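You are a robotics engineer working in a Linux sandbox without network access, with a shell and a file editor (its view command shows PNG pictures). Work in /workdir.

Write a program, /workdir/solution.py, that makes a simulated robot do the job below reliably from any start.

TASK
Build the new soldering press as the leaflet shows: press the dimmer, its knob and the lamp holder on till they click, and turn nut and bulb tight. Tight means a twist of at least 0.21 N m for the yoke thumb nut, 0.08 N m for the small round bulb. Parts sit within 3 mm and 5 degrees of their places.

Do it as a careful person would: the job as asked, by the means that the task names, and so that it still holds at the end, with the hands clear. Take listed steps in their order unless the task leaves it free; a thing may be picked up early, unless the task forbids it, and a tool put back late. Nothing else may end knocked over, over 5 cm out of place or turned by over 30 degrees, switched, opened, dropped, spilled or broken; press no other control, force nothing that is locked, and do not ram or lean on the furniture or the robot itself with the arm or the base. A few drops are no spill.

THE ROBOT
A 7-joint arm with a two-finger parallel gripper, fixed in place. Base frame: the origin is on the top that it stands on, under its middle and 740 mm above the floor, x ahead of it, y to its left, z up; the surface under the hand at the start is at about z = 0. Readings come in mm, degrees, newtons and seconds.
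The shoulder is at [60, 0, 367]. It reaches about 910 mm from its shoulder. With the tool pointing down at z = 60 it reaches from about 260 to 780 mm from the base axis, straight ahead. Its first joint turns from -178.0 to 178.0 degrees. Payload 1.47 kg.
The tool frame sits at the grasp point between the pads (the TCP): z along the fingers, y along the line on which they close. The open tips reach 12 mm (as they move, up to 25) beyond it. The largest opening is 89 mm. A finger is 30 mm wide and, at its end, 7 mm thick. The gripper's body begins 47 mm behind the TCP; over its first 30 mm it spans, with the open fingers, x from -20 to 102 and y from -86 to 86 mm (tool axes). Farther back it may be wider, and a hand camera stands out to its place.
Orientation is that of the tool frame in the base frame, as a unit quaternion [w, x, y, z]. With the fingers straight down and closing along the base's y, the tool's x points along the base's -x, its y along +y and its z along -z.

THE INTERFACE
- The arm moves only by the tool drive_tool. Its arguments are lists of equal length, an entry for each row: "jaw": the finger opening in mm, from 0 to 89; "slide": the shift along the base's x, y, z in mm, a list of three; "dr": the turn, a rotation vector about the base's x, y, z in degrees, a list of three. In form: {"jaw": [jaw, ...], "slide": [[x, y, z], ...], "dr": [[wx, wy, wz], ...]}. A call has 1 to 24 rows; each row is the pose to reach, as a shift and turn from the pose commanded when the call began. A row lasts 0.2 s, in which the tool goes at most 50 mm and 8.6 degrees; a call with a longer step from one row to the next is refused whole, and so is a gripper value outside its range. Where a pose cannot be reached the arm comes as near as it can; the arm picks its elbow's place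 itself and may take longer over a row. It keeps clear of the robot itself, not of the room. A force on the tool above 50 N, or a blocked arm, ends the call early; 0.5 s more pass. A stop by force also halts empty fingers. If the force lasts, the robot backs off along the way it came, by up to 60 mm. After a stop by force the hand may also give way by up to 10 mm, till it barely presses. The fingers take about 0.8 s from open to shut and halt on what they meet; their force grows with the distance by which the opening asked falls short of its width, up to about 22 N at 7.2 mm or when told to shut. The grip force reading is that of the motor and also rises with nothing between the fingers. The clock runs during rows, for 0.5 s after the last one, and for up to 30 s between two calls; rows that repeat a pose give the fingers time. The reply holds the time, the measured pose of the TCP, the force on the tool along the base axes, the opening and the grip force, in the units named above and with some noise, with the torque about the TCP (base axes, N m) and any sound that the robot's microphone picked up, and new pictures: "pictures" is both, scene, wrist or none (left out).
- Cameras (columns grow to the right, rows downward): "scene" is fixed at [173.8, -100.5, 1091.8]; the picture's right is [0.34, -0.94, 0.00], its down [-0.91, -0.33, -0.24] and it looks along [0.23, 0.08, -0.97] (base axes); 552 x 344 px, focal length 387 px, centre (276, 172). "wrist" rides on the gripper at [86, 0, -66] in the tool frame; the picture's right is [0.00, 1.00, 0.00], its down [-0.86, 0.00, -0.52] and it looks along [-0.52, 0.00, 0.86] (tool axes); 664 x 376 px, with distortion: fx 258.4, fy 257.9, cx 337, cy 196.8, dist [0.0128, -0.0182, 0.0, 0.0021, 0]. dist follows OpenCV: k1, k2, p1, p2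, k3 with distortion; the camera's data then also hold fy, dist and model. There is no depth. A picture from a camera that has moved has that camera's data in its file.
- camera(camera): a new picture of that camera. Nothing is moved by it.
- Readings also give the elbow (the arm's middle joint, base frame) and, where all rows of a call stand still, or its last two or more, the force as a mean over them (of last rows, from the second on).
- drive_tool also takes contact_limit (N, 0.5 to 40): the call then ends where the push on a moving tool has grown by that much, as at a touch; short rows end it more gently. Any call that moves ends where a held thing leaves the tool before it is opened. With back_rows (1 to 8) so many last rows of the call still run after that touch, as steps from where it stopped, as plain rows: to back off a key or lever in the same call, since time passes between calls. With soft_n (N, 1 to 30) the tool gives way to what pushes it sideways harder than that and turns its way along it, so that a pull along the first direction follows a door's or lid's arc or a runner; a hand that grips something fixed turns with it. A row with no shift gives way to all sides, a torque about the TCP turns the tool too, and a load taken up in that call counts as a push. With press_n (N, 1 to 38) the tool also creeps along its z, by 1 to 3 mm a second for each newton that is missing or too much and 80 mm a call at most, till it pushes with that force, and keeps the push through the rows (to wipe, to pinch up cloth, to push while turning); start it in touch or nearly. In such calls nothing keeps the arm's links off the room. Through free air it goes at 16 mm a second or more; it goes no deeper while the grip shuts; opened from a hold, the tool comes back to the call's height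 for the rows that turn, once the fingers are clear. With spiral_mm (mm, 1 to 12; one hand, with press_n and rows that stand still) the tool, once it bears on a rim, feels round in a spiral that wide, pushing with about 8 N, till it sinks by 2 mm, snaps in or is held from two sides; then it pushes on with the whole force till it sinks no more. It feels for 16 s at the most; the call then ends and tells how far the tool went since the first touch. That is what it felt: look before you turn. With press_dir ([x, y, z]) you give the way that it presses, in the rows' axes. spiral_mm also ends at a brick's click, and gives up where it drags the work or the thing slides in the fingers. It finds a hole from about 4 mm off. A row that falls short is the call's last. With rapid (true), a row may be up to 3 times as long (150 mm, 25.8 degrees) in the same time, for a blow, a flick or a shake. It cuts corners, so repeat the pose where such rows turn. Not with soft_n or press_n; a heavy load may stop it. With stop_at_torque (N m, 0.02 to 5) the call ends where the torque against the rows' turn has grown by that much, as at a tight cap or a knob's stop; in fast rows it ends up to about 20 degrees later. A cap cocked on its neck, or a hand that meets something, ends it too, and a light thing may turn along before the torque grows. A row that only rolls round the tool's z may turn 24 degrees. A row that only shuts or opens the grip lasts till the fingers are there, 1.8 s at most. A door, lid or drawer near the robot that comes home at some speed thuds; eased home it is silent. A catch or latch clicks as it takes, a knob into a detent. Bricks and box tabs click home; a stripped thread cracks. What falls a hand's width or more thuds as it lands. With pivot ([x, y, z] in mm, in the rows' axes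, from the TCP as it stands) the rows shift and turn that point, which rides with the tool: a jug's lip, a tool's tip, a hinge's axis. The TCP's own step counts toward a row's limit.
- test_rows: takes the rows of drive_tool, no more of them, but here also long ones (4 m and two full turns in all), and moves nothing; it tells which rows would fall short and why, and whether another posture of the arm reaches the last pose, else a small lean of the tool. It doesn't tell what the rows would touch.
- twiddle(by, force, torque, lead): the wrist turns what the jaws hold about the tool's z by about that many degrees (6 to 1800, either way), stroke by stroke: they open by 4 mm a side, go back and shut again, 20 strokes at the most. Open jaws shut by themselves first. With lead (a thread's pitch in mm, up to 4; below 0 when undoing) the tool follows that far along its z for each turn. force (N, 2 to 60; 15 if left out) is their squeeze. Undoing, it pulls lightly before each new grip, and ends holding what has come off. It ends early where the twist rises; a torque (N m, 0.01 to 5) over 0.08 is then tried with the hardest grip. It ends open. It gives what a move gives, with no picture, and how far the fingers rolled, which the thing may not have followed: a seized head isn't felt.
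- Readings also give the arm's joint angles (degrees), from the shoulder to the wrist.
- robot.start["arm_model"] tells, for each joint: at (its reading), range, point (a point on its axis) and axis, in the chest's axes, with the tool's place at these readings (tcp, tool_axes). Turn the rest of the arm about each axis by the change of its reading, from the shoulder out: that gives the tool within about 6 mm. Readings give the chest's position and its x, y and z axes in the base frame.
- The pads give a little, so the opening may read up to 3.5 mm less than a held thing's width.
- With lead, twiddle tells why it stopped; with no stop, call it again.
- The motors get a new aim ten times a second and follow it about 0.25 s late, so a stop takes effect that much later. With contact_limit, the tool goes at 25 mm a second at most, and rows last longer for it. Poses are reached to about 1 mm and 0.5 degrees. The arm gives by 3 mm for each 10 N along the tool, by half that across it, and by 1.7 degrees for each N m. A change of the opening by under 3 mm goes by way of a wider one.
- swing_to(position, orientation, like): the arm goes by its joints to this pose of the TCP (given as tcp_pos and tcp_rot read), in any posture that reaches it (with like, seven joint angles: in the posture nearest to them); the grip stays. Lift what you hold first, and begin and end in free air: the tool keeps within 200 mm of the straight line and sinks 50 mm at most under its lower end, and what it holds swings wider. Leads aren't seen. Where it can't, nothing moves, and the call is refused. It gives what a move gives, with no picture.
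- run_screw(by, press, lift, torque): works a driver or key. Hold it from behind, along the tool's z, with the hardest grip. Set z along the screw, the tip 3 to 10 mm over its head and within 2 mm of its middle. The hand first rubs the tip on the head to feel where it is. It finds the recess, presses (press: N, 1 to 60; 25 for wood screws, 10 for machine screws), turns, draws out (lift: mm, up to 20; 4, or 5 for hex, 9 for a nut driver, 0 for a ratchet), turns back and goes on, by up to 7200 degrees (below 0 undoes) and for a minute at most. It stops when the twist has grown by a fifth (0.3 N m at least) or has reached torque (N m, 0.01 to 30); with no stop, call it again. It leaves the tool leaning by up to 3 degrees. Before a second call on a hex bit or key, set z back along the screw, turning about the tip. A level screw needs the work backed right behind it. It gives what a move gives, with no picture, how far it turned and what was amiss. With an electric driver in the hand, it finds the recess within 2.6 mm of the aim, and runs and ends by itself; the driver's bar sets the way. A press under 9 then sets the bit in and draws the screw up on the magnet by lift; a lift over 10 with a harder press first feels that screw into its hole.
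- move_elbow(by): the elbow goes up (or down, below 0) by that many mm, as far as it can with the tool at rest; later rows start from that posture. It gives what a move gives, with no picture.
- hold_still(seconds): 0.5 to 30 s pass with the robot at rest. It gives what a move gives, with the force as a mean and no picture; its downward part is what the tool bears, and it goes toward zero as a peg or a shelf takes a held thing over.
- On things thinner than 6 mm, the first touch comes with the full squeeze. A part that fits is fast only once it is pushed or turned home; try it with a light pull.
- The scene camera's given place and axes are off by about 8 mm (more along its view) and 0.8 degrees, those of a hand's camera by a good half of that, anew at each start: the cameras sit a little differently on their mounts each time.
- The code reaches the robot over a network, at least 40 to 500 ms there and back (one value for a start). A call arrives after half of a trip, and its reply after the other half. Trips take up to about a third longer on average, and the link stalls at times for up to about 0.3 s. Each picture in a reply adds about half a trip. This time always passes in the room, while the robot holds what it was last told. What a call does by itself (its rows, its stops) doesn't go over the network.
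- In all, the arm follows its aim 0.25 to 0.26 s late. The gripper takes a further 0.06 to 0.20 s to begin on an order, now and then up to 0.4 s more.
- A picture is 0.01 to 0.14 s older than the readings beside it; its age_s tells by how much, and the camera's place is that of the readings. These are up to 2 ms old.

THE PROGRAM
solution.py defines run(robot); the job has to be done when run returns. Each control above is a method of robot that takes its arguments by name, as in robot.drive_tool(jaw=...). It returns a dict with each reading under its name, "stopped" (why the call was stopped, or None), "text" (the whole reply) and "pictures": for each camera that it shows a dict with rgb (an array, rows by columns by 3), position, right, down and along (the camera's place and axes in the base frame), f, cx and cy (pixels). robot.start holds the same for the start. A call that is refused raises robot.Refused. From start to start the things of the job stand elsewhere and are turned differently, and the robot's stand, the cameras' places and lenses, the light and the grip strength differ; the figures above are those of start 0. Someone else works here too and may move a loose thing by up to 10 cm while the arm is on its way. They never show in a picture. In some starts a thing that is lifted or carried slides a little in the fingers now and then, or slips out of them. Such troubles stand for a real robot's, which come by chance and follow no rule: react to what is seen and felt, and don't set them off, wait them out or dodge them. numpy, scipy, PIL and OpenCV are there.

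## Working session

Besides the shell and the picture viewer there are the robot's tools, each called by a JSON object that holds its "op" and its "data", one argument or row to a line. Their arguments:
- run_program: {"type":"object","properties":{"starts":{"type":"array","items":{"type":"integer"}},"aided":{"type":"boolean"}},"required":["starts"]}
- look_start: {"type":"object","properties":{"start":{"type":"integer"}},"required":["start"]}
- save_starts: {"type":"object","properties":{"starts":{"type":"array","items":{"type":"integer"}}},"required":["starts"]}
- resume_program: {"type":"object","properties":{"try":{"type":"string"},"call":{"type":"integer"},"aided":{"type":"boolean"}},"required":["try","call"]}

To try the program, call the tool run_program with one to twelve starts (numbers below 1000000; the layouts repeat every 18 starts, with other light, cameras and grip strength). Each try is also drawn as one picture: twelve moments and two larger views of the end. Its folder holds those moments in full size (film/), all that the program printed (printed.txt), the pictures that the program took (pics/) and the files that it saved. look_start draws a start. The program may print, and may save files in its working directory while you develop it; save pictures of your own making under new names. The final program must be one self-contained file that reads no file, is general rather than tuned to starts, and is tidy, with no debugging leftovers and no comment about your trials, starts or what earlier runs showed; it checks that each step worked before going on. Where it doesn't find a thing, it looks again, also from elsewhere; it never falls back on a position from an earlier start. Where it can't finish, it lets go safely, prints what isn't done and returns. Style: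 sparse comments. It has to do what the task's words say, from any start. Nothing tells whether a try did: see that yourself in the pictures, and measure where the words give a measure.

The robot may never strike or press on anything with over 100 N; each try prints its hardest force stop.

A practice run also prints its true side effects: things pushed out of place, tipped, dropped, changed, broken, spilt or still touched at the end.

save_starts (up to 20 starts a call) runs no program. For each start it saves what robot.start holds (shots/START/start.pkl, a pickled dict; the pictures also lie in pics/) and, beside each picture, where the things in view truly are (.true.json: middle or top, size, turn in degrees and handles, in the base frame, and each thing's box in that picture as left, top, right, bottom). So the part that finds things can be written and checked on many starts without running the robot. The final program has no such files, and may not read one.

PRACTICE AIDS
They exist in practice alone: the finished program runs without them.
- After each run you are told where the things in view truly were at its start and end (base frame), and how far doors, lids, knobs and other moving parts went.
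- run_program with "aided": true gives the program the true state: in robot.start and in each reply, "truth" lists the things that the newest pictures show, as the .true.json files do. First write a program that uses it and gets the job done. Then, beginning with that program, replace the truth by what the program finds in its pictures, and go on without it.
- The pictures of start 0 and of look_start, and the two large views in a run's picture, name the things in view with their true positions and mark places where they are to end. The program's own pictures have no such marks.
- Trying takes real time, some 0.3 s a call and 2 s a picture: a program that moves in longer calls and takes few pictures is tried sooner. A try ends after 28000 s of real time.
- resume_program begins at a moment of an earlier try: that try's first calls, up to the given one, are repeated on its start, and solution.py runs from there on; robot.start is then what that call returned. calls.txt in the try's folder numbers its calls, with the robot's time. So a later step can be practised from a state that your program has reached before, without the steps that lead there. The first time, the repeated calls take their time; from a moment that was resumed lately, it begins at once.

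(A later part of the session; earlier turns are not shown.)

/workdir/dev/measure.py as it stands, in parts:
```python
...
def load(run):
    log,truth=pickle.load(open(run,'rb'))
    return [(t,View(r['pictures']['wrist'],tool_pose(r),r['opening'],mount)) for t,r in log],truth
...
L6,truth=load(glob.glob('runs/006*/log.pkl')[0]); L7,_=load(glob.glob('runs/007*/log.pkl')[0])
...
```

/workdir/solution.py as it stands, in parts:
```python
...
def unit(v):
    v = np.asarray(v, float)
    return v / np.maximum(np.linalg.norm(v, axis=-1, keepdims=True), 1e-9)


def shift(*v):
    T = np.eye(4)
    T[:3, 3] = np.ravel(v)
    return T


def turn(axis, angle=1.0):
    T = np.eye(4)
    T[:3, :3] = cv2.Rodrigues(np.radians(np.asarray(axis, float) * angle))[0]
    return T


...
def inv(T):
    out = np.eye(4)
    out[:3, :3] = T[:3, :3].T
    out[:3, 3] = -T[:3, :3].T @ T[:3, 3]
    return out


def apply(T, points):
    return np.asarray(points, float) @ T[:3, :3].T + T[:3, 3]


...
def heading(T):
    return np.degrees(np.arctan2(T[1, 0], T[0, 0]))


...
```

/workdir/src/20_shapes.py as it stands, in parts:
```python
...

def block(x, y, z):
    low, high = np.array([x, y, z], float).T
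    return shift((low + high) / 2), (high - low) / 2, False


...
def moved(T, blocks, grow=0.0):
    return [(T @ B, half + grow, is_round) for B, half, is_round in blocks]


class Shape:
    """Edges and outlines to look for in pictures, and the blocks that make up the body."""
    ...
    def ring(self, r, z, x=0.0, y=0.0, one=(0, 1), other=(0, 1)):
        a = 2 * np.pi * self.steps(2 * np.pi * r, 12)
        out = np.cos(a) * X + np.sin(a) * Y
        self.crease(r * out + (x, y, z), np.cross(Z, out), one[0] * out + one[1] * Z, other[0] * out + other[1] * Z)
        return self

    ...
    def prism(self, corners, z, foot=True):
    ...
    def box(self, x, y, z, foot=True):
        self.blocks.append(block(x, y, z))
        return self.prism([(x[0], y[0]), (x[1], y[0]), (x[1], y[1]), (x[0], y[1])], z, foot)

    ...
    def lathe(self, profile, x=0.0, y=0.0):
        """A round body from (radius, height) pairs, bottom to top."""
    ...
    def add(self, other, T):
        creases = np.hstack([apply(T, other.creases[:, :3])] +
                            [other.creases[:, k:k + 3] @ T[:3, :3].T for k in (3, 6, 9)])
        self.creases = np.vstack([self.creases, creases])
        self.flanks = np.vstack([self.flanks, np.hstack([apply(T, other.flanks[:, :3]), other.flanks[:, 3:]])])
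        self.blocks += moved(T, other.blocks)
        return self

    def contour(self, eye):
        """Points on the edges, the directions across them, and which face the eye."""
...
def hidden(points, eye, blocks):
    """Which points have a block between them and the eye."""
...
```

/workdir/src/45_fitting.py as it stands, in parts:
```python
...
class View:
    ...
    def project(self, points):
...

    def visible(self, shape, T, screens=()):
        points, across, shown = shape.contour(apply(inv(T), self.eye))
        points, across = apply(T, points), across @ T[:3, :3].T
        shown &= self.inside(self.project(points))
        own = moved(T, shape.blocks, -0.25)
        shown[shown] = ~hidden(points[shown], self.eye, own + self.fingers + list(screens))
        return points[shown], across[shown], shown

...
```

```bash
cd /workdir; cat dev/measure.py dev/m2.py dev/m3.py dev/m4.py dev/base0.py dev/mont.py; ls shots/0 shots/0/pics; ls runs; python -c "
import json;print(json.dumps(json.load(open([__import__('glob').glob('shots/0/pics/*scene*.true.json')][0][0])))[:3000])"
```

```text
import sys,pickle; sys.path.insert(0,'dev')
exec(''.join(open(f'src/{f}.py').read() for f in ('10_geometry','20_shapes','40_kinematics','45_fitting','50_arm')))
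np.set_printoptions(precision=2,suppress=True,linewidth=160)
mount=np.eye(4)
def load(run):
    log,truth=pickle.load(open(run,'rb'))
    return [(t,View(r['pictures']['wrist'],tool_pose(r),r['opening'],mount)) for t,r in log],truth
import glob
L6,truth=load(glob.glob('runs/006*/log.pkl')[0]); L7,_=load(glob.glob('runs/007*/log.pkl')[0])
def draw(view,items,size=400,screens=(),span=None):
    P=[view.visible(s,T,screens)[0] for s,T in items]; U=view.project(np.vstack(P))
    if not len(U): return np.zeros((size,size,3),np.uint8)
    c=(U.max(0)+U.min(0))/2; k=size/(span or ((U.max(0)-U.min(0)).max()+16))
    M=np.array([[k,0,size/2-k*c[0]],[0,k,size/2-k*c[1]]])
    im=cv2.warpAffine((255*(view.rgb/255.)**.7).astype(np.uint8),M,(size,size),flags=cv2.INTER_CUBIC)
    for u in U@M[:,:2].T+M[:,2]: cv2.circle(im,tuple(int(a*8) for a in u),8,(0,255,255),-1,cv2.LINE_AA,3)
    return im
def sheet(ims,name='v/a.png',n=4):
    ims=list(ims)
    while len(ims)%n: ims.append(ims[0]*0)
    cv2.imwrite(name,np.vstack([np.hstack(ims[k:k+n]) for k in range(0,len(ims),n)])[:,:,::-1])
def fitdims(make,par,T,views,free=None,widths=(3,2,1.5,1,.7,.7),dof=(0,1,5),screens=()):
    par=dict(par); keys=free or list(par)
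    for w in widths:
        s=make(**par); Js=[];F=[]
        alt=[]
        for k in keys:
            for e in (1e-3,-1e-3):
                s2=make(**{**par,k:par[k]+e})
                if s2.creases.shape==s.creases.shape and s2.flanks.shape==s.flanks.shape: break
            alt.append((s2,e))
        for v in views:
            P,A,m=v.visible(s,T,screens)
            if len(P)<4: continue
            wh,st,g=v.edges_near(P,A,np.ceil(2.2*w)); eye=apply(inv(T),v.eye)
            J=[((apply(T,s2.contour(eye)[0][m])-P)*g).sum(1)/e for s2,e in alt]
            Js.append(np.column_stack([np.hstack([g,np.cross(P-T[:3,3],g)])[:,list(dof)]]+J)); F.append((wh,st))
        J=np.vstack(Js); wh,st=(np.vstack(c) for c in zip(*F)); dx=np.zeros(J.shape[1])
        for _ in range(6):
            miss,tr=pulls(wh,st,J@dx,w); W=J.T*tr; H=W@J+np.eye(len(dx))*.5; dx=dx+np.linalg.solve(H,W@miss-.5*dx)
        tw=np.zeros(6); tw[list(dof)]=dx[:len(dof)]
        T=shift(tw[:3])@about(T[:3,3],turn(np.degrees(tw[3:])))@T
        for k,d in zip(keys,dx[len(dof):]): par[k]+=d
    print(' '.join(f'{k}={par[k]:.2f}' for k in keys),'| pos',T[:3,3],'yaw %.2f'%heading(T),'support %.2f rms %.2f'%(tr.mean(),np.sqrt((tr*miss**2).sum()/tr.sum())))
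    return par,T
exec(open('dev/measure.py').read())
def mkbase(hx=110,hy=75,top=18,sx=42,sy=13,fr=16.5,fh=3,tr=10,th=32,br=6.5,ay=-37,aix=20.5,aiy=15.5,aw=3,ah=6,dx=-82,dy=-34,dix=15.5,diy=27.5,dw=3.5,dh=6,lx=82,ly=-37,lr=19,lh=12,lb=8,cx=25,cy0=44.5,cy1=74.5,ch=204,ty=60,str_=4,sth=230):
    s=Shape(3)
    s.box((-hx,hx),(-hy,hy),(0,top),False)
    for x in (-sx,sx):
        s.lathe([(fr,top),(fr,top+fh),(tr,top+fh),(tr,top+th)],x,sy).ring(br,top+th,x,sy)
    for x,y,a,b,w,h in ((0,ay,aix,aiy,aw,ah),(dx,dy,dix,diy,dw,dh)):
        s.prism([(x-a-w,y-b-w),(x+a+w,y-b-w),(x+a+w,y+b+w),(x-a-w,y+b+w)],(top,top+h))
        s.prism([(x-a,y-b),(x-a,y+b),(x+a,y+b),(x+a,y-b)],(top,top+h))
        for k in (-1,1):
            s.blocks+=[block(sorted((x+k*a,x+k*(a+w))),(y-b-w,y+b+w),(top,top+h)),block((x-a,x+a),sorted((y+k*b,y+k*(b+w))),(top,top+h))]
    s.lathe([(lr,top),(lr,top+lh)],lx,ly).ring(lb,top+lh,lx,ly)
    s.box((-cx,cx),(cy0,cy1),(top,ch))
    s.lathe([(str_,ch),(str_,sth)],0,ty)
    return s
import inspect
def defaults(f): return {k:v.default for k,v in inspect.signature(f).parameters.items()}
if __name__=='__main__':
    par=defaults(mkbase); B=shift(470,-86,0)@turn(Z,-45)
    V=[v for t,v in L7 if t in('base','column')]+[v for t,v in L6 if t=='survey']
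    for it,w in enumerate(((8,6,4,3),(3,2),(2,1),(1,.7),(1,.7),(.7,.7))):
        (B,),sup=calibrate([(mkbase(**par),B)],V,mount,w)
        print('mount',mount[:3,3],rotvec(mount),sup,B[:3,3])
        B[2,3]=0
        par,B=fitdims(mkbase,par,B,V,widths=w[-2:])
    pickle.dump((mount,par,B),open('dev/cal12.pkl','wb'))
    s=mkbase(**par)
    for v in V:
        f=fit(s,B,[v],(3,3,.01,.01,.01,1),widths=(1,.7)); print(f.pose[:3,3]-B[:3,3],'%.2f %.2f'%(heading(f.pose)-heading(B),f.support),end='; ')
    sheet([draw(V[i],[(s,B)],750) for i in (2,10,8,13)],n=2)
__name__='x'
exec(open('dev/m2.py').read())
m,par,B=pickle.load(open('dev/cal12.pkl','rb')); mount[:]=m
par.update(hx=110,hy=75,top=20,aix=20.5,aiy=15.5,aw=3,dix=15.4,diy=27.4,dw=3,sth=230,str_=3.8,ch=200)
V=[v for t,v in L7 if t in('base','column')]+[v for t,v in L6 if t=='survey']
for it in range(4):
    (B,),sup=calibrate([(mkbase(**par),B)],V,mount,(1,.7,.7)); print('mount',mount[:3,3],rotvec(mount),sup,B[:3,3]); B[2,3]=0
    if it>1: par,B=fitdims(mkbase,par,B,V,[k for k in par if k not in('hx','hy','aw','dw','sth','str_')],widths=(.7,.7))
pickle.dump((mount,par,B),open('dev/cal12b.pkl','wb'))
def anvil(a=20,b=15,h=30,px=14,pr=2.5,ph=38):
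    s=Shape(2).box((-a,a),(-b,b),(0,h))
    for x in(-px,px): s.lathe([(pr,h),(pr,ph-2),(pr-1.2,ph)],x,0)
    return s
def nest(a=20,b=13,h=12,g=6.5,gh=9,px=14,pr=3):
    s=Shape(2).box((-a,-g),(-b,b),(0,h)).box((g,a),(-b,b),(0,h))
    for k in(-1,1): s.edge((-g,k*b,gh),(g,k*b,gh),k*Y,Z); s.edge((-g,k*b,0),(g,k*b,0),k*Y,-Z); s.bore(pr,(0,h),k*px)
    s.blocks.append(block((-a,a),(-b,b),(0,gh))); return s
def dimmer(a=15,b=27,h=18,sy=-12,sr=3,sh=32,ta=11,t0=14,t1=24,th=26):
    return Shape(2).box((-a,a),(-b,b),(0,h)).lathe([(sr,h),(sr,sh)],0,sy).box((-ta,ta),(t0,t1),(h,th))
def knob(r=11,h=16,r2=9,h2=18): return Shape(2).lathe([(r,0),(r,h),(r2,h2)])
def nut(r=15,h=15,b=4.5): return Shape(2).lathe([(r,0),(r,h)]).bore(b,(0,h))
def carriage(a=58,b=14,c=22,e=-70,h=34,px=42,pr=6.5,ny=-48,nr=12): return Shape(3).tee(a,b,c,e,h).bore(pr,(0,h),-px).bore(pr,(0,h),px).bore(nr,(0,h),0,ny)
def yoke(a=56,b=13,c=15,e=60,h=12,px=42,pr=4.5,ny=45,nr=4.5): return Shape(3).tee(a,b,c,e,h).bore(pr,(0,h),-px).bore(pr,(0,h),px).bore(nr,(0,h),0,ny)
def guard(r=12,h0=20,R=20,h=32,b=8.5): return Shape(2).lathe([(r,0),(r,h0),(R,h0),(R,h)]).ring(b,h)
def holder(r=18,h0=10,h=42,b=14): return Shape(2).lathe([(8,0),(8,h0),(r,h0),(r,h)]).ring(b,h)
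ims=[]
for n,f,off in (('pegged anvil',anvil,0),('plug nest',nest,0),('dimmer unit',dimmer,0),('heat knob',knob,0),('yoke thumb nut',nut,0),('pine carriage',carriage,28),('top yoke',yoke,-23.5),('heat guard',guard,0),('plug-in lamp holder',holder,0)):
    t=truth[n]; T=shift(*t['centre'][:2],0)@turn(Z,t['yaw'])@shift(0,off,0); VV=[v for k,v in L6 if k==n]
    if n=='pine carriage': VV=VV[:5]
    p=defaults(f); r=fit(f(**p),T,VV,(5,5,.01,.01,.01,3)); 
    p,T2=fitdims(f,p,r.pose,VV,widths=(1.5,1,.7,.7)); print('   ',n,'vs truth',T2[:3,3]-T[:3,3],heading(T2)-heading(T))
    ims+=[draw(VV[i],[(f(**p),T2)],270) for i in (2,len(VV)-1)]
sheet(ims,n=6)
__name__='x'
exec(open('dev/m2.py').read())
m,par,B=pickle.load(open('dev/cal12b.pkl','rb')); mount[:]=m
ST=shift(405.6,196.5,0)@turn(Z,-36)@shift(0,-100,0)
def stand(a=52,b=130,h=30,sx=28,sy=-100,sr=10.5,sb=6.5,sh=56):
    s=Shape(3).box((-a,a),(-b,b),(0,h))
    for x in(-sx,sx): s.lathe([(sr,h),(sr,sh)],x,sy).ring(sb,sh,x,sy)
    return s
V=[v for t,v in L7 if t in('spacer','rod')]
p,ST=fitdims(stand,defaults(stand),ST,V)
def side(v,P,axis,w,z0,z1,k=4,step=10):
    d=unit(P+axis*(z0+z1)/2-v.eye); u=unit(np.cross(d,axis))
    g=np.stack(np.meshgrid(np.arange(-w,w,1/k),np.arange(z1,z0,-1/k)),-1); Q=P+g[...,:1]*u+g[...,1:]*axis
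    im=(255*(v.sample(v.rgb,v.project(Q))/255.)**.6).astype(np.uint8)
    for z in range(int(np.ceil(z0/step))*step,int(z1),step):
        y=int((z1-z)*k); cv2.line(im,(0,y),(8,y),(0,255,255),1); cv2.putText(im,str(z),(10,y+4),0,.35,(0,255,255),1)
    for x in range(-20,21,5): cv2.line(im,(int((x+w)*k),0),(int((x+w)*k),12 if x%10==0 else 6),(0,255,255),1)
    return im
ims=[]
for i in (26,27,28,29):
    v=L7[i][1]
    ims+=[side(v,apply(ST,(28,25,0)),Z,20,20,250),side(v,apply(ST,(0,100,0)),Z,24,20,250)]
cv2.imwrite('v/a.png',np.hstack(ims)[:,:,::-1])
def bulb(R=22.5,zc=50.5,r=13,h=20,n=14,hn=26,r2=18.5,h2=38): return Shape(2).lathe([(r,4),(r,h),(n,hn),(r2,h2)]).dome(R,zc,h2)
v=L7[15][1]; print(v.on_plane([[313,205],[388,183]],22.5),v.on_plane([[388,183]],13))
c=v.on_plane([[308,204]],22.5)[0]; e=v.on_plane([[388,183]],13)[0]; ax=unit(c-e)
T=shift(c)@swing_onto(Z,ax)@shift(0,0,-50.5); VV=[L7[i][1] for i in(15,16,17,18,19,20)]
T=fit(bulb(),T,VV,(5,5,5,5,5,5)).pose
p,T=fitdims(bulb,defaults(bulb),T,VV,['R','r','n','r2'],dof=range(6)); print(T[:3,2],apply(T,(0,0,50.5)),apply(T,(0,0,36.5)))
ims=[side(L7[i][1],T[:3,3],T[:3,2],28,-10,80,5) for i in (15,17,18)]
ims+=[side(L7[i][1],apply(ST,(28,-40,0)),Z,22,10,100,5) for i in (23,24,29)]
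cv2.imwrite('v/b.png',np.hstack(ims)[:,:,::-1])
def blk(a=27,b=100,h=28,y0=-70,r0=12,r1=8,y2=70,r2=14): return Shape(3).box((-a,a),(-b,b),(0,h)).ring(r0,h,0,y0).ring(r1,h).ring(r2,h,0,y2)
p,T=fitdims(blk,defaults(blk),shift(735.5,-203.5,0)@turn(Z,-37),VV,widths=(6,4,3,2,1,.7))
def plate(x0=-150,x1=122,y0=-112,y1=250,z0=70,z1=100): return Shape(6).box((x0,x1),(y0,y1),(z0,z1))
VV=[L7[i][1] for i in(30,31)]
sheet([draw(v,[(plate(),np.eye(4))],600,span=600) for v in VV],'v/c.png',2)
import numpy as np, cv2, pickle, os, time
from scipy.spatial.transform import Rotation as Rot
def q2R(q): return Rot.from_quat([q[1],q[2],q[3],q[0]]).as_matrix()
def R2q(R):
    x,y,z,w=Rot.from_matrix(R).as_quat(); return [float(w),float(x),float(y),float(z)]
def rot(axis,deg):
    a=np.array(axis,float); return Rot.from_rotvec(a/np.linalg.norm(a)*np.radians(deg)).as_matrix()
DOWN=np.diag([-1.,1,-1])
def down(yaw): return rot([0,0,1],yaw)@DOWN
CAMP=np.array([86.,0,-66]); CAMR=np.array([[0,1,0],[-.856,0,-.517],[-.517,0,.856]]).T
class A:
    def __init__(s,robot):
        s.r=robot; s.last=robot.start; s.p=np.array(s.last['tcp_pos']); s.R=q2R(s.last['tcp_rot']); s.jaw=89
    def go(s,p=None,R=None,jaw=None,step=40,ang=8,**kw):
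        p=s.p if p is None else np.array(p,float); R=s.R if R is None else R
        if jaw is not None: s.jaw=jaw
        while True:
            d=p-s.p; w=Rot.from_matrix(R@s.R.T).as_rotvec(degrees=True)
            n=max(1,int(np.ceil(max(np.linalg.norm(d)/step,np.linalg.norm(w)/ang))))
            m=min(n,24); f=np.arange(1,m+1)[:,None]/n
            s.last=s.r.drive_tool(jaw=[s.jaw]*m,slide=(f*d).tolist(),dr=(f*w).tolist(),**(kw if m==n else {k:v for k,v in kw.items() if k!='pictures'}))
            s.p=s.p+f[-1]*d; s.R=Rot.from_rotvec(f[-1]*w,degrees=True).as_matrix()@s.R
            if s.last['stopped']:
                print('STOP',s.last['text']); s.p=np.array(s.last['tcp_pos']); s.R=q2R(s.last['tcp_rot']); return s.last
            if m==n: return s.last
    def swing(s,p,R,like=None):
        kw={} if like is None else dict(like=list(map(float,like)))
        s.last=s.r.swing_to(position=list(map(float,p)),orientation=R2q(R),**kw); s.p=np.array(p,float); s.R=R; return s.last
    def campose(s,c,along,right):
        along=np.array(along,float); along/=np.linalg.norm(along); right=np.array(right,float); right-=along*(right@along); right/=np.linalg.norm(right)
        C=np.array([right,np.cross(along,right),along]).T
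        R=C@CAMR.T; R=Rot.from_matrix(R).as_matrix()
        return np.array(c)-R@CAMP,R
import sys,pickle,numpy as np,cv2
log,_=pickle.load(open(sys.argv[1],'rb')); idx=[int(i) for i in sys.argv[2:]]
ims=[]
for i in idx:
    im=log[i][1]['pictures']['wrist']['rgb'].copy(); cv2.putText(im,f'{i} {log[i][0]}',(5,20),0,.7,(255,255,0),2); ims.append(im)
while len(ims)%3: ims.append(ims[0]*0)
cv2.imwrite('v/a.png',np.vstack([np.hstack(ims[k:k+3]) for k in range(0,len(ims),3)])[:,:,::-1])
print([(i,l[0]) for i,l in enumerate(log)])
shots/0:
pics
start.pkl

shots/0/pics:
000_scene.json
000_scene.png
000_scene.true.json
000_wrist.json
000_wrist.png
000_wrist.true.json
002_start0
003_start0
004_start0
005_start12
006_start12
007_start12
{"time_s": 0.0, "things": [{"name": "pegged anvil", "centre": [452.0, -175.0, 19.0], "size": [40.0, 30.0, 38.0], "yaw": -51.0, "tilt": 0, "foot_top_z": [0.0, 38.0]}, {"name": "plug nest", "centre": [540.0, -206.0, 6.0], "size": [40.0, 26.0, 12.0], "yaw": 63.0, "tilt": 0, "foot_top_z": [0.0, 12.0], "box": [344, 145, 361, 161]}, {"name": "guide rod", "centre": [284.0, 242.0, 103.0], "size": [12.0, 12.0, 197.0], "yaw": -47.0, "tilt": 0, "foot_top_z": [4.0, 201.0], "box": [154, 169, 176, 187]}, {"name": "nylon spacer", "centre": [193.0, 156.0, 43.0], "size": [21.0, 21.0, 26.0], "yaw": -47.0, "tilt": 0, "foot_top_z": [30.0, 56.0], "box": [185, 221, 194, 230]}, {"name": "return spring", "centre": [237.0, 197.0, 50.0], "size": [19.0, 19.0, 40.0], "yaw": -47.0, "tilt": 0, "foot_top_z": [30.0, 70.0], "box": [176, 201, 186, 209]}, {"name": "guide rod", "centre": [322.0, 201.0, 103.0], "size": [12.0, 12.0, 197.0], "yaw": -47.0, "tilt": 0, "foot_top_z": [4.0, 201.0], "box": [176, 160, 195, 179]}, {"name": "nylon spacer", "centre": [231.0, 115.0, 43.0], "size":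 [21.0, 21.0, 26.0], "yaw": -47.0, "tilt": 0, "foot_top_z": [30.0, 56.0], "box": [204, 212, 213, 221]}, {"name": "return spring", "centre": [275.0, 156.0, 50.0], "size": [19.0, 19.0, 40.0], "yaw": -47.0, "tilt": 0, "foot_top_z": [30.0, 70.0], "box": [195, 192, 205, 201]}, {"name": "pine carriage", "centre": [487.0, 119.0, 17.0], "size": [116.0, 84.0, 34.0], "yaw": -34.0, "tilt": 0, "foot_top_z": [0.0, 34.0], "box": [216, 110, 254, 151]}, {"name": "top yoke", "centre": [598.0, 5.0, 6.0], "size": [112.0, 73.0, 12.0], "yaw": -6.0, "tilt": 0, "foot_top_z": [0.0, 12.0], "box": [277, 99, 309, 135]}, {"name": "heat guard", "centre": [530.0, -129.0, 16.0], "size": [40.0, 40.0, 32.0], "yaw": -160.0, "tilt": 0, "foot_top_z": [0.0, 32.0], "box": [320, 139, 334, 153]}, {"name": "press iron", "centre": [357.0, 273.0, 138.0], "size": [27.0, 27.0, 204.0], "yaw": -47.0, "tilt": 0, "foot_top_z": [36.0, 240.0], "box": [147, 130, 169, 152]}, {"name": "yoke thumb nut", "centre": [341.0, -141.0, 8.0], "size": [30.0, 30.0, 16.0], "yaw": -97.0, "tilt": 0, "foot_top_z": [0.0, 16.0]}, {"name": "dimmer unit", "centre": [441.0, -282.0, 16.0], "size": [30.0, 54.0, 32.0], "yaw": 96.0, "tilt": 0, "foot_top_z": [0.0, 32.0], "box": [365, 182, 377, 189]}, {"name": "heat knob", "centre": [396.0, 178.0, 9.0], "size": [22.0, 22.0, 18.0], "yaw": -141.0, "tilt": 0, "foot_top_z": [0.0, 18.0], "box": [207, 153, 215, 162]}, {"name": "plug-in lamp holder", "centre": [535.0, -265.0, 21.0], "size": [36.0, 36.0, 42.0], "yaw": -106.0, "tilt": 0, "foot_top_z": [0.0, 42.0], "box": [366, 157, 378, 167]}]}
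```

View /workdir/start0/pics/000_scene.png

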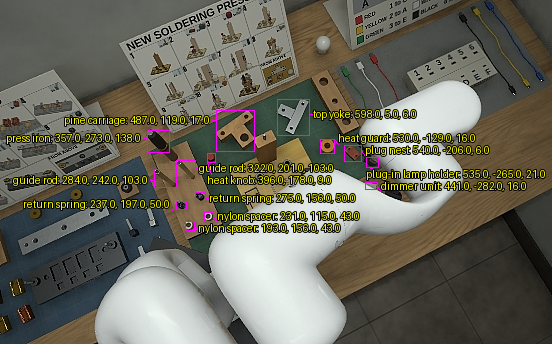

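View /workdir/start0/pics/000_wrist.png

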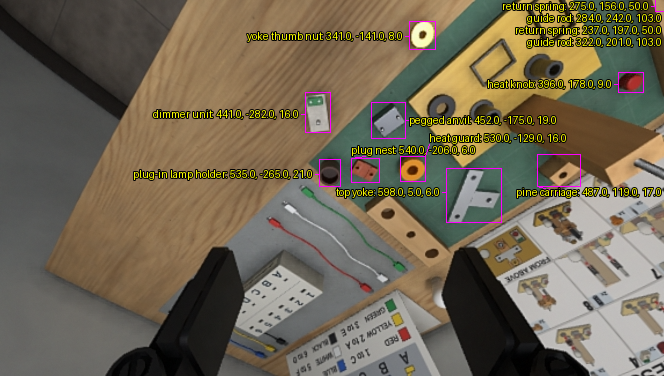

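```bash
cd /workdir; cat > dev/allscenes.py <<'E'
import pickle,numpy as np,cv2,sys
ims=[]
for s in range(int(sys.argv[1]),int(sys.argv[2])):
    st=pickle.load(open(f'shots/{s}/start.pkl','rb'))
    im=st['pictures']['scene']['rgb'].copy(); im=(255*(im/255.)**.75).astype(np.uint8); cv2.putText(im,str(s),(5,20),0,.7,(255,255,0),2); ims.append(im)
cv2.imwrite('v/a.png',np.vstack([np.hstack(ims[k:k+3]) for k in range(0,len(ims),3)])[:,:,::-1])
E
python dev/allscenes.py 0 9; cp v/a.png v/b.png; python dev/allscenes.py 9 18
```

```text
(no output)
```

View /workdir/v/b.png

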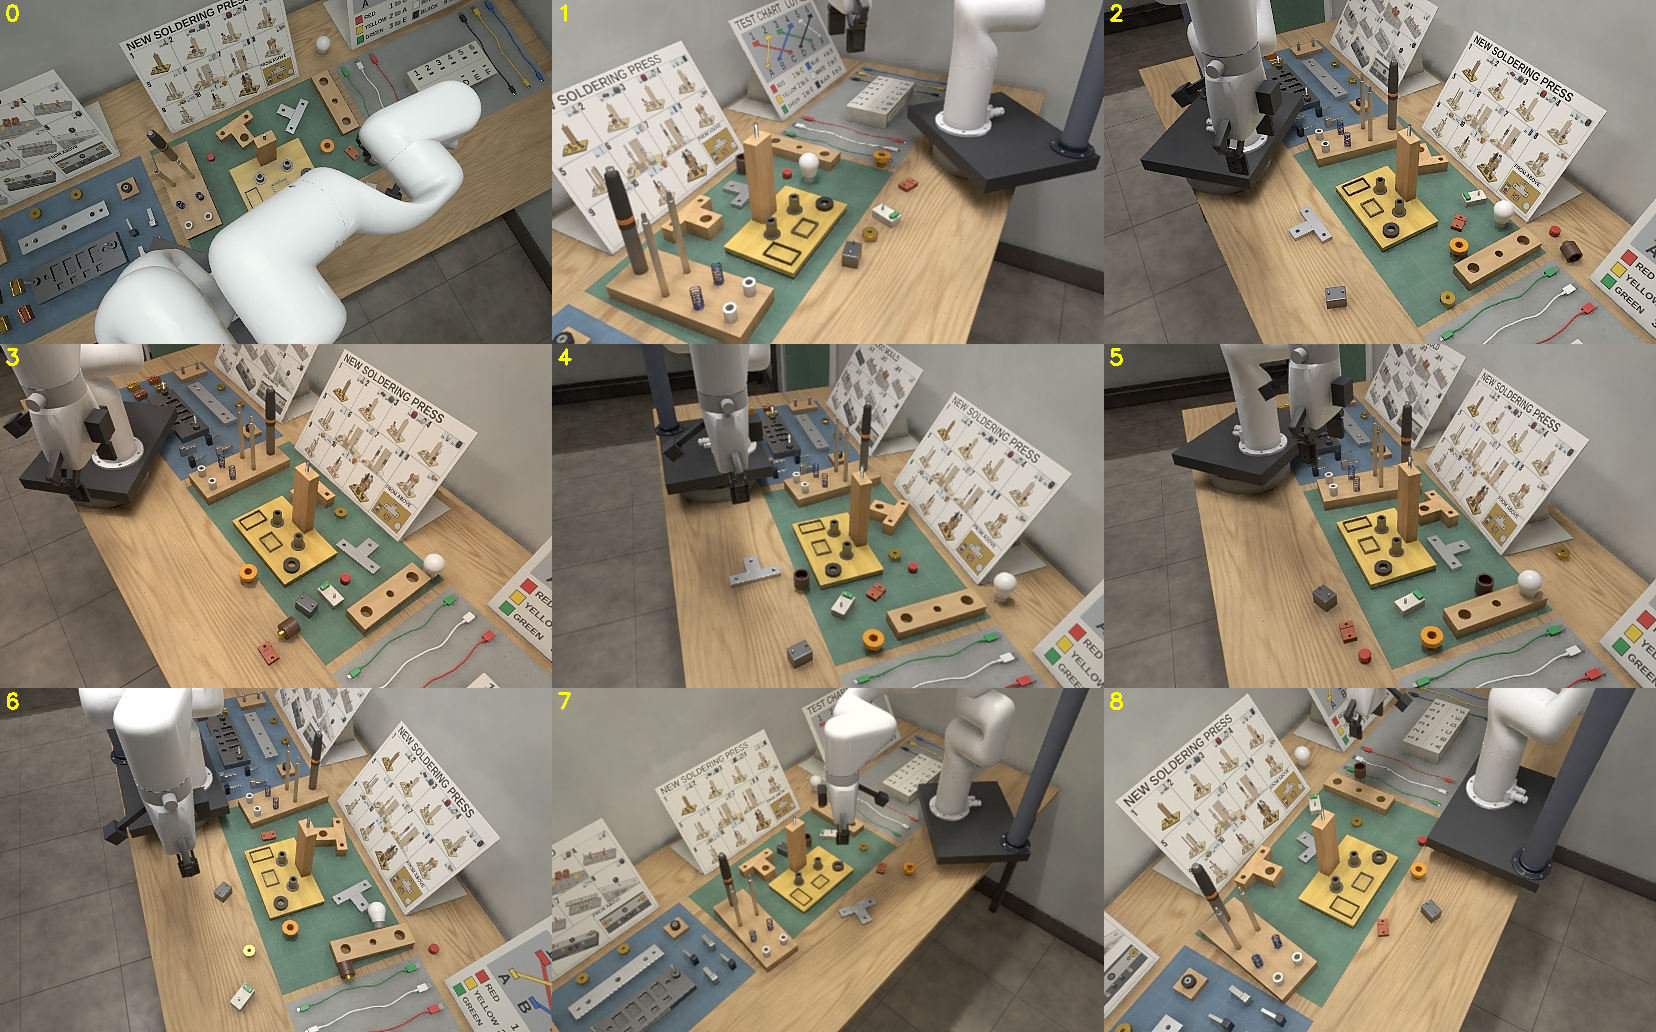

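View /workdir/v/a.png

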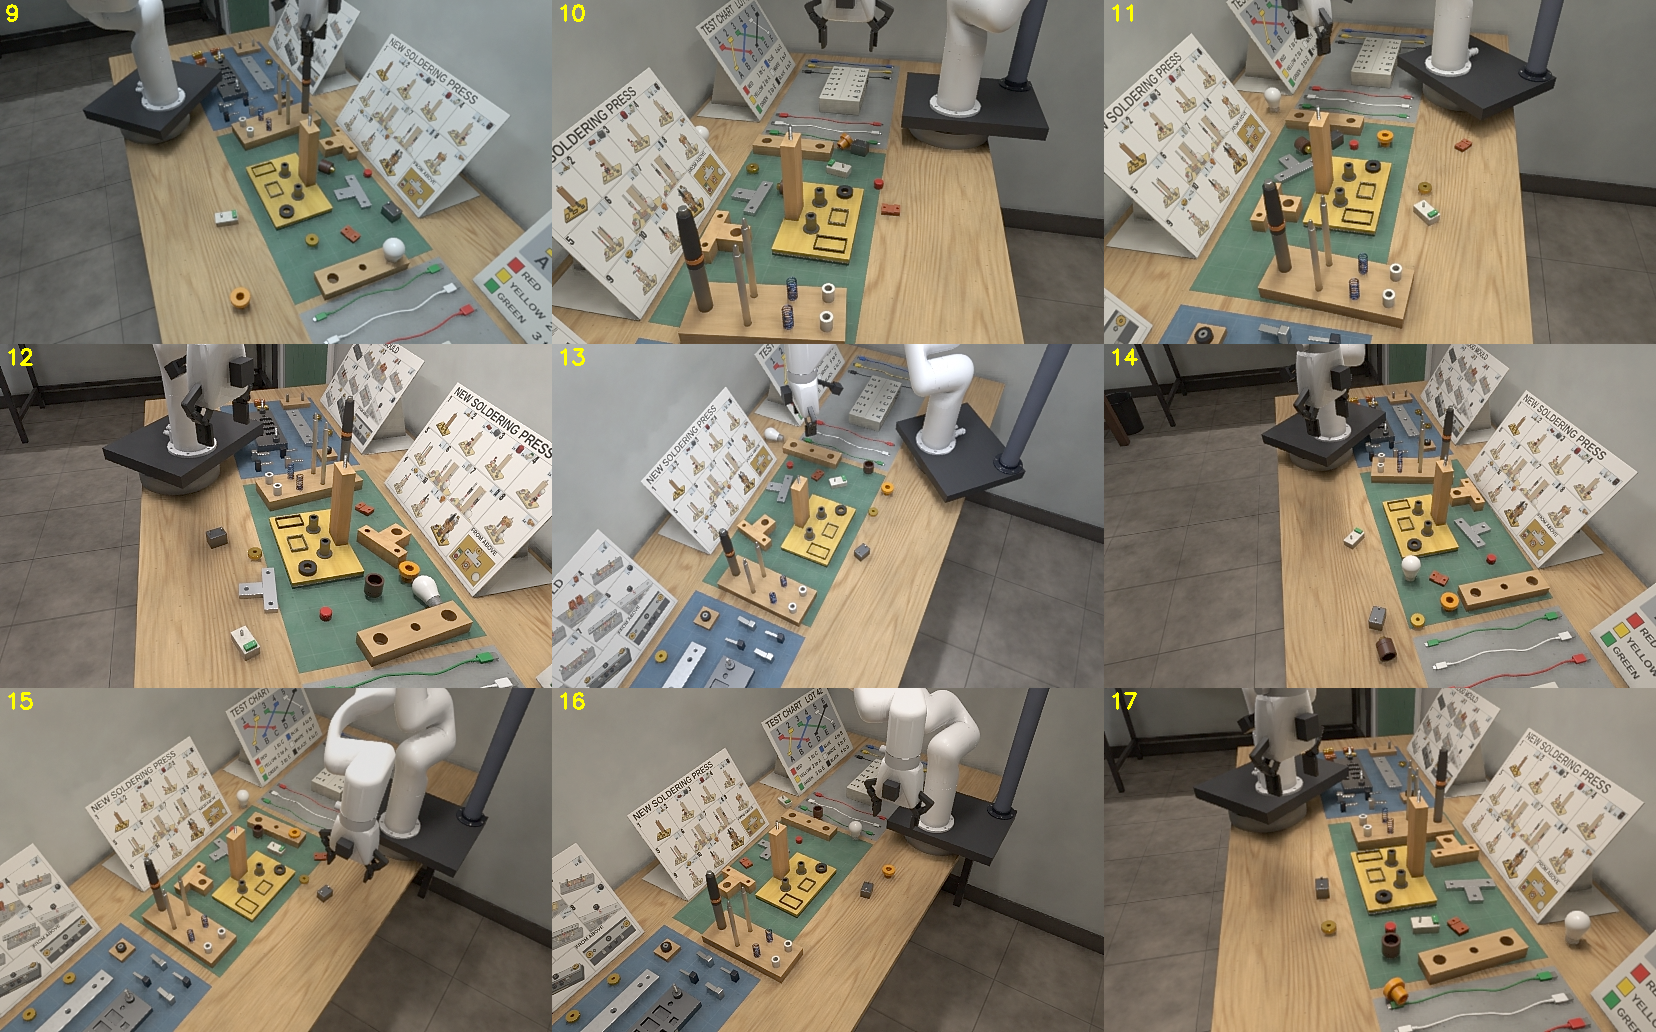

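```bash
cd /workdir; df -h . | tail -1; ls runs/007_start12 runs/007_start12/pics | head -30; head -c 1200 runs/007_start12/calls.txt; cat runs/007_start12/pics/$(ls runs/007_start12/pics | grep json | sed -n 5p); du -sh runs/*; python - <<'E'
import pickle
m,par,B=pickle.load(open('dev/cal12b.pkl','rb')); print({k:round(v,2) for k,v in par.items()})
st=pickle.load(open('shots/1/start.pkl','rb')); print({k:(v if k not in('pictures','arm_model') else '..') for k,v in st.items()})
for s in range(18):
    st=pickle.load(open(f'shots/{s}/start.pkl','rb')); print(s,st['tcp_pos'],st['tcp_rot'],st['joint angles'],st['pictures']['scene']['position'])
E
```

```text
/dev/vda        252G  1.6G   80G   2% /
runs/007_start12:
calls.txt
film
film.png
log.pkl
pics
printed.txt
solution.py

runs/007_start12/pics:
000_scene.json
000_scene.png
000_wrist.json
000_wrist.png
005_wrist.json
005_wrist.png
010_wrist.json
010_wrist.png
014_wrist.json
014_wrist.png
019_wrist.json
019_wrist.png
023_wrist.json
023_wrist.png
030_wrist.json
030_wrist.png
035_wrist.json
035_wrist.png
040_wrist.json
040_wrist.png
1 5.5 s drive_tool
2 7.0 s drive_tool
3 8.3 s drive_tool
4 8.6 s camera
5 14.2 s drive_tool
6 16.1 s drive_tool
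7 18.1 s drive_tool
8 18.3 s camera
9 20.5 s drive_tool
10 21.6 s drive_tool
11 21.9 s camera
12 24.2 s drive_tool
13 25.6 s swing_to
14 26.7 s drive_tool
15 26.9 s camera
16 30.3 s drive_tool
17 31.4 s drive_tool
18 31.6 s camera
19 37.9 s drive_tool
20 39.5 s drive_tool
21 43.0 s swing_to
22 45.1 s drive_tool
23 45.4 s camera
24 51.3 s drive_tool
25 55.0 s drive_tool
26 56.1 s drive_tool
27 56.3 s camera
28 60.4 s drive_tool
29 62.8 s swing_to
30 64.7 s drive_tool
31 64.9 s camera
32 71.1 s drive_tool
33 76.5 s drive_tool
34 80.6 s swing_to
35 83.7 s drive_tool
36 83.9 s camera
37 90.2 s drive_tool
38 91.1 s drive_tool
39 94.5 s swing_to
40 97.2 s drive_tool
41 97.4 s camera
42 99.2 s drive_tool
43 100.5 s swing_to
44 101.7 s drive_tool
45 101.9 s camera
46 107.6 s drive_tool
47 109.5 s drive_tool
48 110.6 s drive_tool
49 110.8 s camera
50 116.0 s drive_tool
51 117.3 s drive_tool
52 117.5 s camera
53 121.6 s drive_tool
54 122.7 s drive_tool
55 122.8 s camera
56 127.9 s drive_tool
57 129.6 s swing_to
58 130.9 s drive_tool
59 131.1 s camera
60 136.9 s drive_tool
61 138.2 {"position": [367.7, -188.4, 164.2], "right": [-0.7063, 0.7079, 0.0028], "down": [0.5033, 0.4994, 0.7053], "along": [0.4978, 0.4995, -0.7089], "f": 258.4, "cx": 337.0, "cy": 196.8, "fy": 257.9, "dist": [0.0128, -0.0182, 0.0, 0.0021, 0], "model": "radial", "age_s": 0.021}6.5M	runs/002_start0
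9.1M	runs/003_start0
21M	runs/004_start0
20M	runs/005_start12
67M	runs/006_start12
39M	runs/007_start12
{'hx': 110, 'hy': 75, 'top': np.float64(20.79), 'sx': np.float64(42.02), 'sy': np.float64(12.26), 'fr': np.float64(16.73), 'fh': np.float64(2.76), 'tr': np.float64(10.59), 'th': np.float64(35.27), 'br': np.float64(5.61), 'ay': np.float64(-35.69), 'aix': np.float64(20.52), 'aiy': np.float64(15.58), 'aw': 3, 'ah': np.float64(6.73), 'dx': np.float64(-80.21), 'dy': np.float64(-33.76), 'dix': np.float64(15.59), 'diy': np.float64(27.48), 'dw': 3, 'dh': np.float64(5.55), 'lx': np.float64(82.17), 'ly': np.float64(-35.77), 'lr': np.float64(18.59), 'lh': np.float64(10.84), 'lb': np.float64(8.45), 'cx': np.float64(24.68), 'cy0': np.float64(43.65), 'cy1': np.float64(70.96), 'ch': np.float64(199.93), 'ty': np.float64(56.92), 'str_': 3.8, 'sth': 230}
{'stopped': None, 'text': 't: 0.0\ntcp_pos: [383.0, 81.6, 365.6]\ntcp_rot: [0.0, 0.0, 1.0, 0.0]\nft_force: [0.2, 0.2, 0.6]\nft_torque: [0.01, 0.03, 0.0]\nopening: 88.8\ngrasp_force: 0.1\njoint angles: [71.5, -42.5, -44.1, 135.4, -28.6, 79.4, -138.3]\nelbow: [38.7, -175.0, 606.2]\nchest position: [0.0, -0.1, 367.0]\nchest axes: [[1.0, -0.0002, 0.0], [0.0002, 1.0, 0.0], [0.0, 0.0, 1.0]]', 't': 0.0, 'tcp_pos': [383.0, 81.6, 365.6], 'tcp_rot': [0.0, 0.0, 1.0, 0.0], 'ft_force': [0.2, 0.2, 0.6], 'ft_torque': [0.01, 0.03, 0.0], 'opening': 88.8, 'grasp_force': 0.1, 'joint angles': [71.5, -42.5, -44.1, 135.4, -28.6, 79.4, -138.3], 'elbow': [38.7, -175.0, 606.2], 'chest position': [0.0, -0.1, 367.0], 'chest axes': [[1.0, -0.0002, 0.0], [0.0002, 1.0, 0.0], [0.0, 0.0, 1.0]], 'pictures': '..', 'arm_model': '..'}
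0 [429.7, -249.9, 350.8] [0.0, 0.0, 1.0, 0.0] [-21.9, -5.4, -11.8, 118.9, -1.2, 66.4, 146.9] [ 173.8 -100.5 1091.8]
1 [383.0, 81.6, 365.6] [0.0, 0.0, 1.0, 0.0] [71.5, -42.5, -44.1, 135.4, -28.6, 79.4, -138.3] [666.7 851.9 621.6]
2 [272.4, -296.7, 357.9] [0.0, 0.0, 1.0, 0.0] [-60.1, -21.5, 5.0, 133.1, 2.0, 68.4, 123.8] [ 599.5 -814.3  848.9]
3 [216.0, -298.1, 337.7] [0.0, 0.0, 1.0, 0.0] [-67.4, -26.6, 4.4, 140.5, 2.2, 66.1, 115.7] [ 590.3 -744.1  824.9]
4 [1.3, -450.1, 283.5] [0.0, -0.001, 1.0, 0.0] [-97.3, -0.2, -0.1, 124.6, 0.0, 55.5, 82.5] [  -79.6 -1129.5   727.8]
5 [401.8, -271.7, 312.5] [0.0, 0.0, 1.0, 0.0] [-43.7, -5.3, 5.0, 125.3, 0.5, 59.9, 141.1] [ 761.8 -887.2  696.8]
6 [-10.3, -443.6, 369.2] [0.0, 0.0, 1.0, 0.0] [-100.8, -5.3, 1.7, 115.8, 0.2, 69.5, 80.8] [ -12.3 -896.3  955.1]
7 [432.5, 313.2, 329.3] [0.0, 0.0, 1.0, 0.0] [33.1, 3.2, 7.1, 112.8, -0.4, 64.0, -139.6] [ 491.4 1145.  1113.6]
8 [361.2, 105.8, 273.6] [0.0, 0.0, 1.0, 0.0] [69.3, -37.8, -46.5, 149.4, -30.2, 62.3, -135.4] [-91.3 855.3 940. ]
9 [489.7, 94.8, 310.7] [0.0, 0.0, 1.0, 0.0] [106.1, -46.1, -76.4, 121.3, -45.8, 77.5, -132.2] [ 751.2 -734.5  728.1]
10 [272.7, -250.2, 326.5] [0.0, 0.0, 1.0, 0.0] [-55.3, -27.9, 5.1, 143.3, 2.6, 64.6, 128.0] [1185.4 -112.7  656.6]
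11 [462.0, -15.4, 272.7] [0.0, 0.0, 1.0, 0.0] [80.0, -38.9, -73.6, 133.2, -41.2, 66.2, -149.8] [897.7 864.2 716. ]
12 [359.8, -222.9, 320.2] [0.0, 0.0, 1.0, 0.0] [-53.1, -18.7, 15.1, 136.4, 5.4, 61.8, 138.7] [ 806.1 -753.6  648.9]
13 [491.1, -22.9, 312.6] [0.0, 0.001, 1.0, 0.0] [-93.0, 42.6, 105.1, 123.3, -42.6, 75.1, -149.6] [ 766.1  915.3 1196.4]
14 [301.2, -286.2, 340.8] [0.0, 0.0, 1.0, 0.0] [-55.0, -19.0, 4.6, 133.7, 1.7, 65.2, 128.7] [ 777.2 -820.6  716.4]
15 [461.8, 26.1, 295.9] [0.0, 0.0, 1.0, 0.0] [72.4, -25.1, -63.1, 132.6, -25.4, 61.8, -155.8] [1151.2  309.1 1121.2]
16 [420.2, 8.1, 358.1] [0.001, 0.0, 1.0, -0.001] [78.9, -52.6, -56.5, 130.5, -41.7, 86.4, -140.6] [1267.5  340.6 1050.2]
17 [365.4, -259.8, 298.9] [0.0, 0.0, 1.0, 0.0] [-47.3, -11.3, 6.6, 133.7, 1.5, 57.5, 138.4] [ 898.5 -811.1  647.6]
```

```bash
cd /workdir
cat > src/30_parts.py <<'E'
# ---------------------------------------------------------------- the kit

def base_shape():
    s = Shape(3).box((-110, 110), (-75, 75), (0, 20.4), foot=False)
    for x in (-42, 42):
        s.lathe([(16.7, 20.4), (16.7, 23.5), (10.6, 23.5), (10.6, 56)], x, 12).ring(5.7, 56, x, 12)
    for x, y, a, b, top in ((0, -36, 20.5, 15.5, 27.5), (-80, -34, 15.5, 27.5, 26.3)):
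        corners = np.array([(-1, -1), (1, -1), (1, 1), (-1, 1)])
        s.prism(corners * (a + 3, b + 3) + (x, y), (20.4, top)).prism(corners[::-1] * (a, b) + (x, y), (20.4, top))
        for k in (-1, 1):
            s.blocks += [block(sorted((x + k * a, x + k * (a + 3))), (y - b - 3, y + b + 3), (20, top)),
                         block((x - a, x + a), sorted((y + k * b, y + k * (b + 3))), (20, top))]
    s.lathe([(18.6, 20.4), (18.6, 31.6)], 82, -36).ring(8.4, 31.6, 82, -36)
    return s.box((-24.7, 24.7), (43.3, 70.7), (20.4, 200)).lathe([(3.8, 200), (3.8, 230)], 0, 57)


def stand_shape():
    return Shape(3).box((-52, 52), (-130, 130), (0, 30)).lathe([(12, 30), (12, 130)], 0, 100)


def rack_shape():
    return Shape(3).box((-27, 27), (-100, 100), (0, 28)).ring(12.3, 28, 0, -70).ring(8.3, 28).ring(13.3, 28, 0, 70)


def leaflet_shape(width=420, length=305):
    board = Shape(6).box((-width / 2, width / 2), (0, length), (-2, 0), foot=False)
    return Shape().add(board, turn(X, 61))
E
cat > src/47_search.py <<'E'
# ---------------------------------------------------------------- searching the bench

class Chart:
    """The edges that several views show, laid flat at any height over a stretch of the bench."""

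    def __init__(self, views, T, half, cell=2.0, screens=(), rise=4.0):
        self.views, self.T, self.cell, self.rise = views, T, cell, rise
        xs, ys = (np.arange(-h, h + 0.1, cell) for h in half)
        self.grid = np.stack(np.broadcast_arrays(xs, ys[:, None], 0.0), -1)
        self.images = []
        for view in views:
            blur = 0.4 * cell * view.focus[0] / view.eye[2]
            self.images.append(np.dstack([cv2.GaussianBlur(view.tone, (0, 0), blur), view.open_sight(screens)]))
        self.layers = {}

    def layer(self, level):
        if level not in self.layers:
            points = apply(self.T, self.grid + level * self.rise * Z).astype(np.float32)
            edges, total = np.zeros(points.shape[:2] + (2,), np.float32), np.float32(0.3)
            for view, image in zip(self.views, self.images):
                flat = cv2.remap(image, view.project(points).astype(np.float32), None, cv2.INTER_LINEAR)
                weight = cv2.erode(flat[..., 3], None) * np.maximum(unit(view.eye - points)[..., 2], 0) ** 3
                gx, gy = (cv2.Sobel(flat[..., :3], -1, i, 1 - i, scale=1 / 8) for i in (1, 0))
                d = np.dstack([(gx * gx - gy * gy).sum(2), 2 * (gx * gy).sum(2)])
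                edges += d * (weight / (np.hypot(d[..., 0], d[..., 1]) + 40))[..., None]
                total = total + weight
            self.layers[level] = [np.pad((edges[..., k] / total).astype(np.float32), self.margin) for k in (0, 1)]
        return self.layers[level]

    margin = 90

    def search(self, shape, rests, yaws, count=5, apart=12.0):
        """The poses whose outline from above fits the edges best."""
        h, w = self.grid.shape[:2]
        best, poses = np.full((h, w), -1, np.float32), []
        which = np.zeros((h, w), int)
        for rest in rests:
            eye = apply(inv(rest), 1e5 * Z)
            points, across, shown = shape.contour(eye)
            shown[shown] = ~hidden(points[shown], eye, moved(np.eye(4), shape.blocks, -0.25))
            keep = np.flatnonzero(shown)
            keep = keep[np.linspace(0, len(keep) - 1, min(len(keep), 160)).astype(int)]
            for yaw in yaws(rest):
                T = turn(Z, yaw) @ rest
                p, n = apply(T, points[keep]), across[keep] @ T[:3, :3].T
                cells = np.round(p / (self.cell, self.cell, self.rise)).astype(int) + (self.margin, self.margin, 0)
                score = np.zeros((h, w), np.float32)
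                for (i, j, level), a in zip(cells, 2 * np.arctan2(n[:, 1], n[:, 0])):
                    for image, share in zip(self.layer(level), (np.cos(a), np.sin(a))):
                        cv2.scaleAdd(image[j:j + h, i:i + w], share / len(keep), score, score)
                which[score > best] = len(poses)
                np.maximum(best, score, best)
                poses.append(T)
        found = []
        for _ in range(count):
            j, i = np.unravel_index(best.argmax(), best.shape)
            found.append((best[j, i], self.T @ shift(self.grid[j, i]) @ poses[which[j, i]]))
            cv2.circle(best, (int(i), int(j)), int(apart / self.cell), -1, -1)
        return found
E
python - <<'E'
import re
s=open('/workdir/src/45_fitting.py').read()
s=s.replace('''    def visible(self, shape''','''    def open_sight(self, screens):
        """1 where neither the fingers nor the screens are in the picture."""
        mask = np.ones(self.rgb.shape[:2], np.float32)
        for T, half, _ in self.fingers + list(screens):
            corners = apply(T, CORNERS * half)
            ahead = apply(inv(self.camera), corners)[:, 2] > 5
            if ahead.sum() > 2:
                cv2.fillConvexPoly(mask, cv2.convexHull(self.project(corners[ahead]).astype(np.int32)), 0)
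        return mask

    def visible(self, shape''')
open('/workdir/src/45_fitting.py','w').write(s)
s=open('/workdir/src/20_shapes.py').read()
s=s.replace('''def block(x, y, z):''','''CORNERS = np.array([(x, y, z) for x in (-1, 1) for y in (-1, 1) for z in (-1, 1)])


def block(x, y, z):''')
open('/workdir/src/20_shapes.py','w').write(s)
E
cat > dev/t2.py <<'E'
exec(open('dev/measure.py').read())
for f in ('30_parts','47_search'): exec(open(f'src/{f}.py').read())
import time
V=[v for t,v in L6 if t=='survey']; print([v.eye for v in V])
s=base_shape()
for v in V:
    t=time.time()
    c=Chart([v],shift(480,-100,0),(190,190),2.5)
    r=c.search(s,[np.eye(4)],lambda r:range(0,360,3),3)
    print(time.time()-t,[(round(float(a),2),T[:2,3],round(heading(T))) for a,T in r])
E
python dev/t2.py
```

```text
[array([450.9, -79.2, 480.6]), array([ 400.2, -329.6,  481. ]), array([ 641.9, -249.8,  481. ]), array([621.3,  21. , 480.5]), array([381.7, 150.9, 479.5])]
0.26120567321777344 [(0.54, array([472.5, -85. ]), -45), (0.24, array([440. , -52.5]), -45), (0.24, array([480. , -92.5]), -45)]
0.2523081302642822 [(0.29, array([472.5, -90. ]), -45), (0.18, array([ 535. , -147.5]), -42), (0.15, array([ 470., -100.]), -39)]
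0.24309754371643066 [(0.4, array([475. , -87.5]), -45), (0.25, array([482.5, -95. ]), -48), (0.21, array([ 537.5, -145. ]), -36)]
0.24750590324401855 [(0.38, array([472.5, -85. ]), -45), (0.27, array([482.5, -80. ]), -42), (0.2, array([487.5, -67.5]), -33)]
0.25107264518737793 [(0.43, array([470. , -82.5]), -45), (0.21, array([485. , -67.5]), 135), (0.21, array([472.5, -92.5]), -51)]
```

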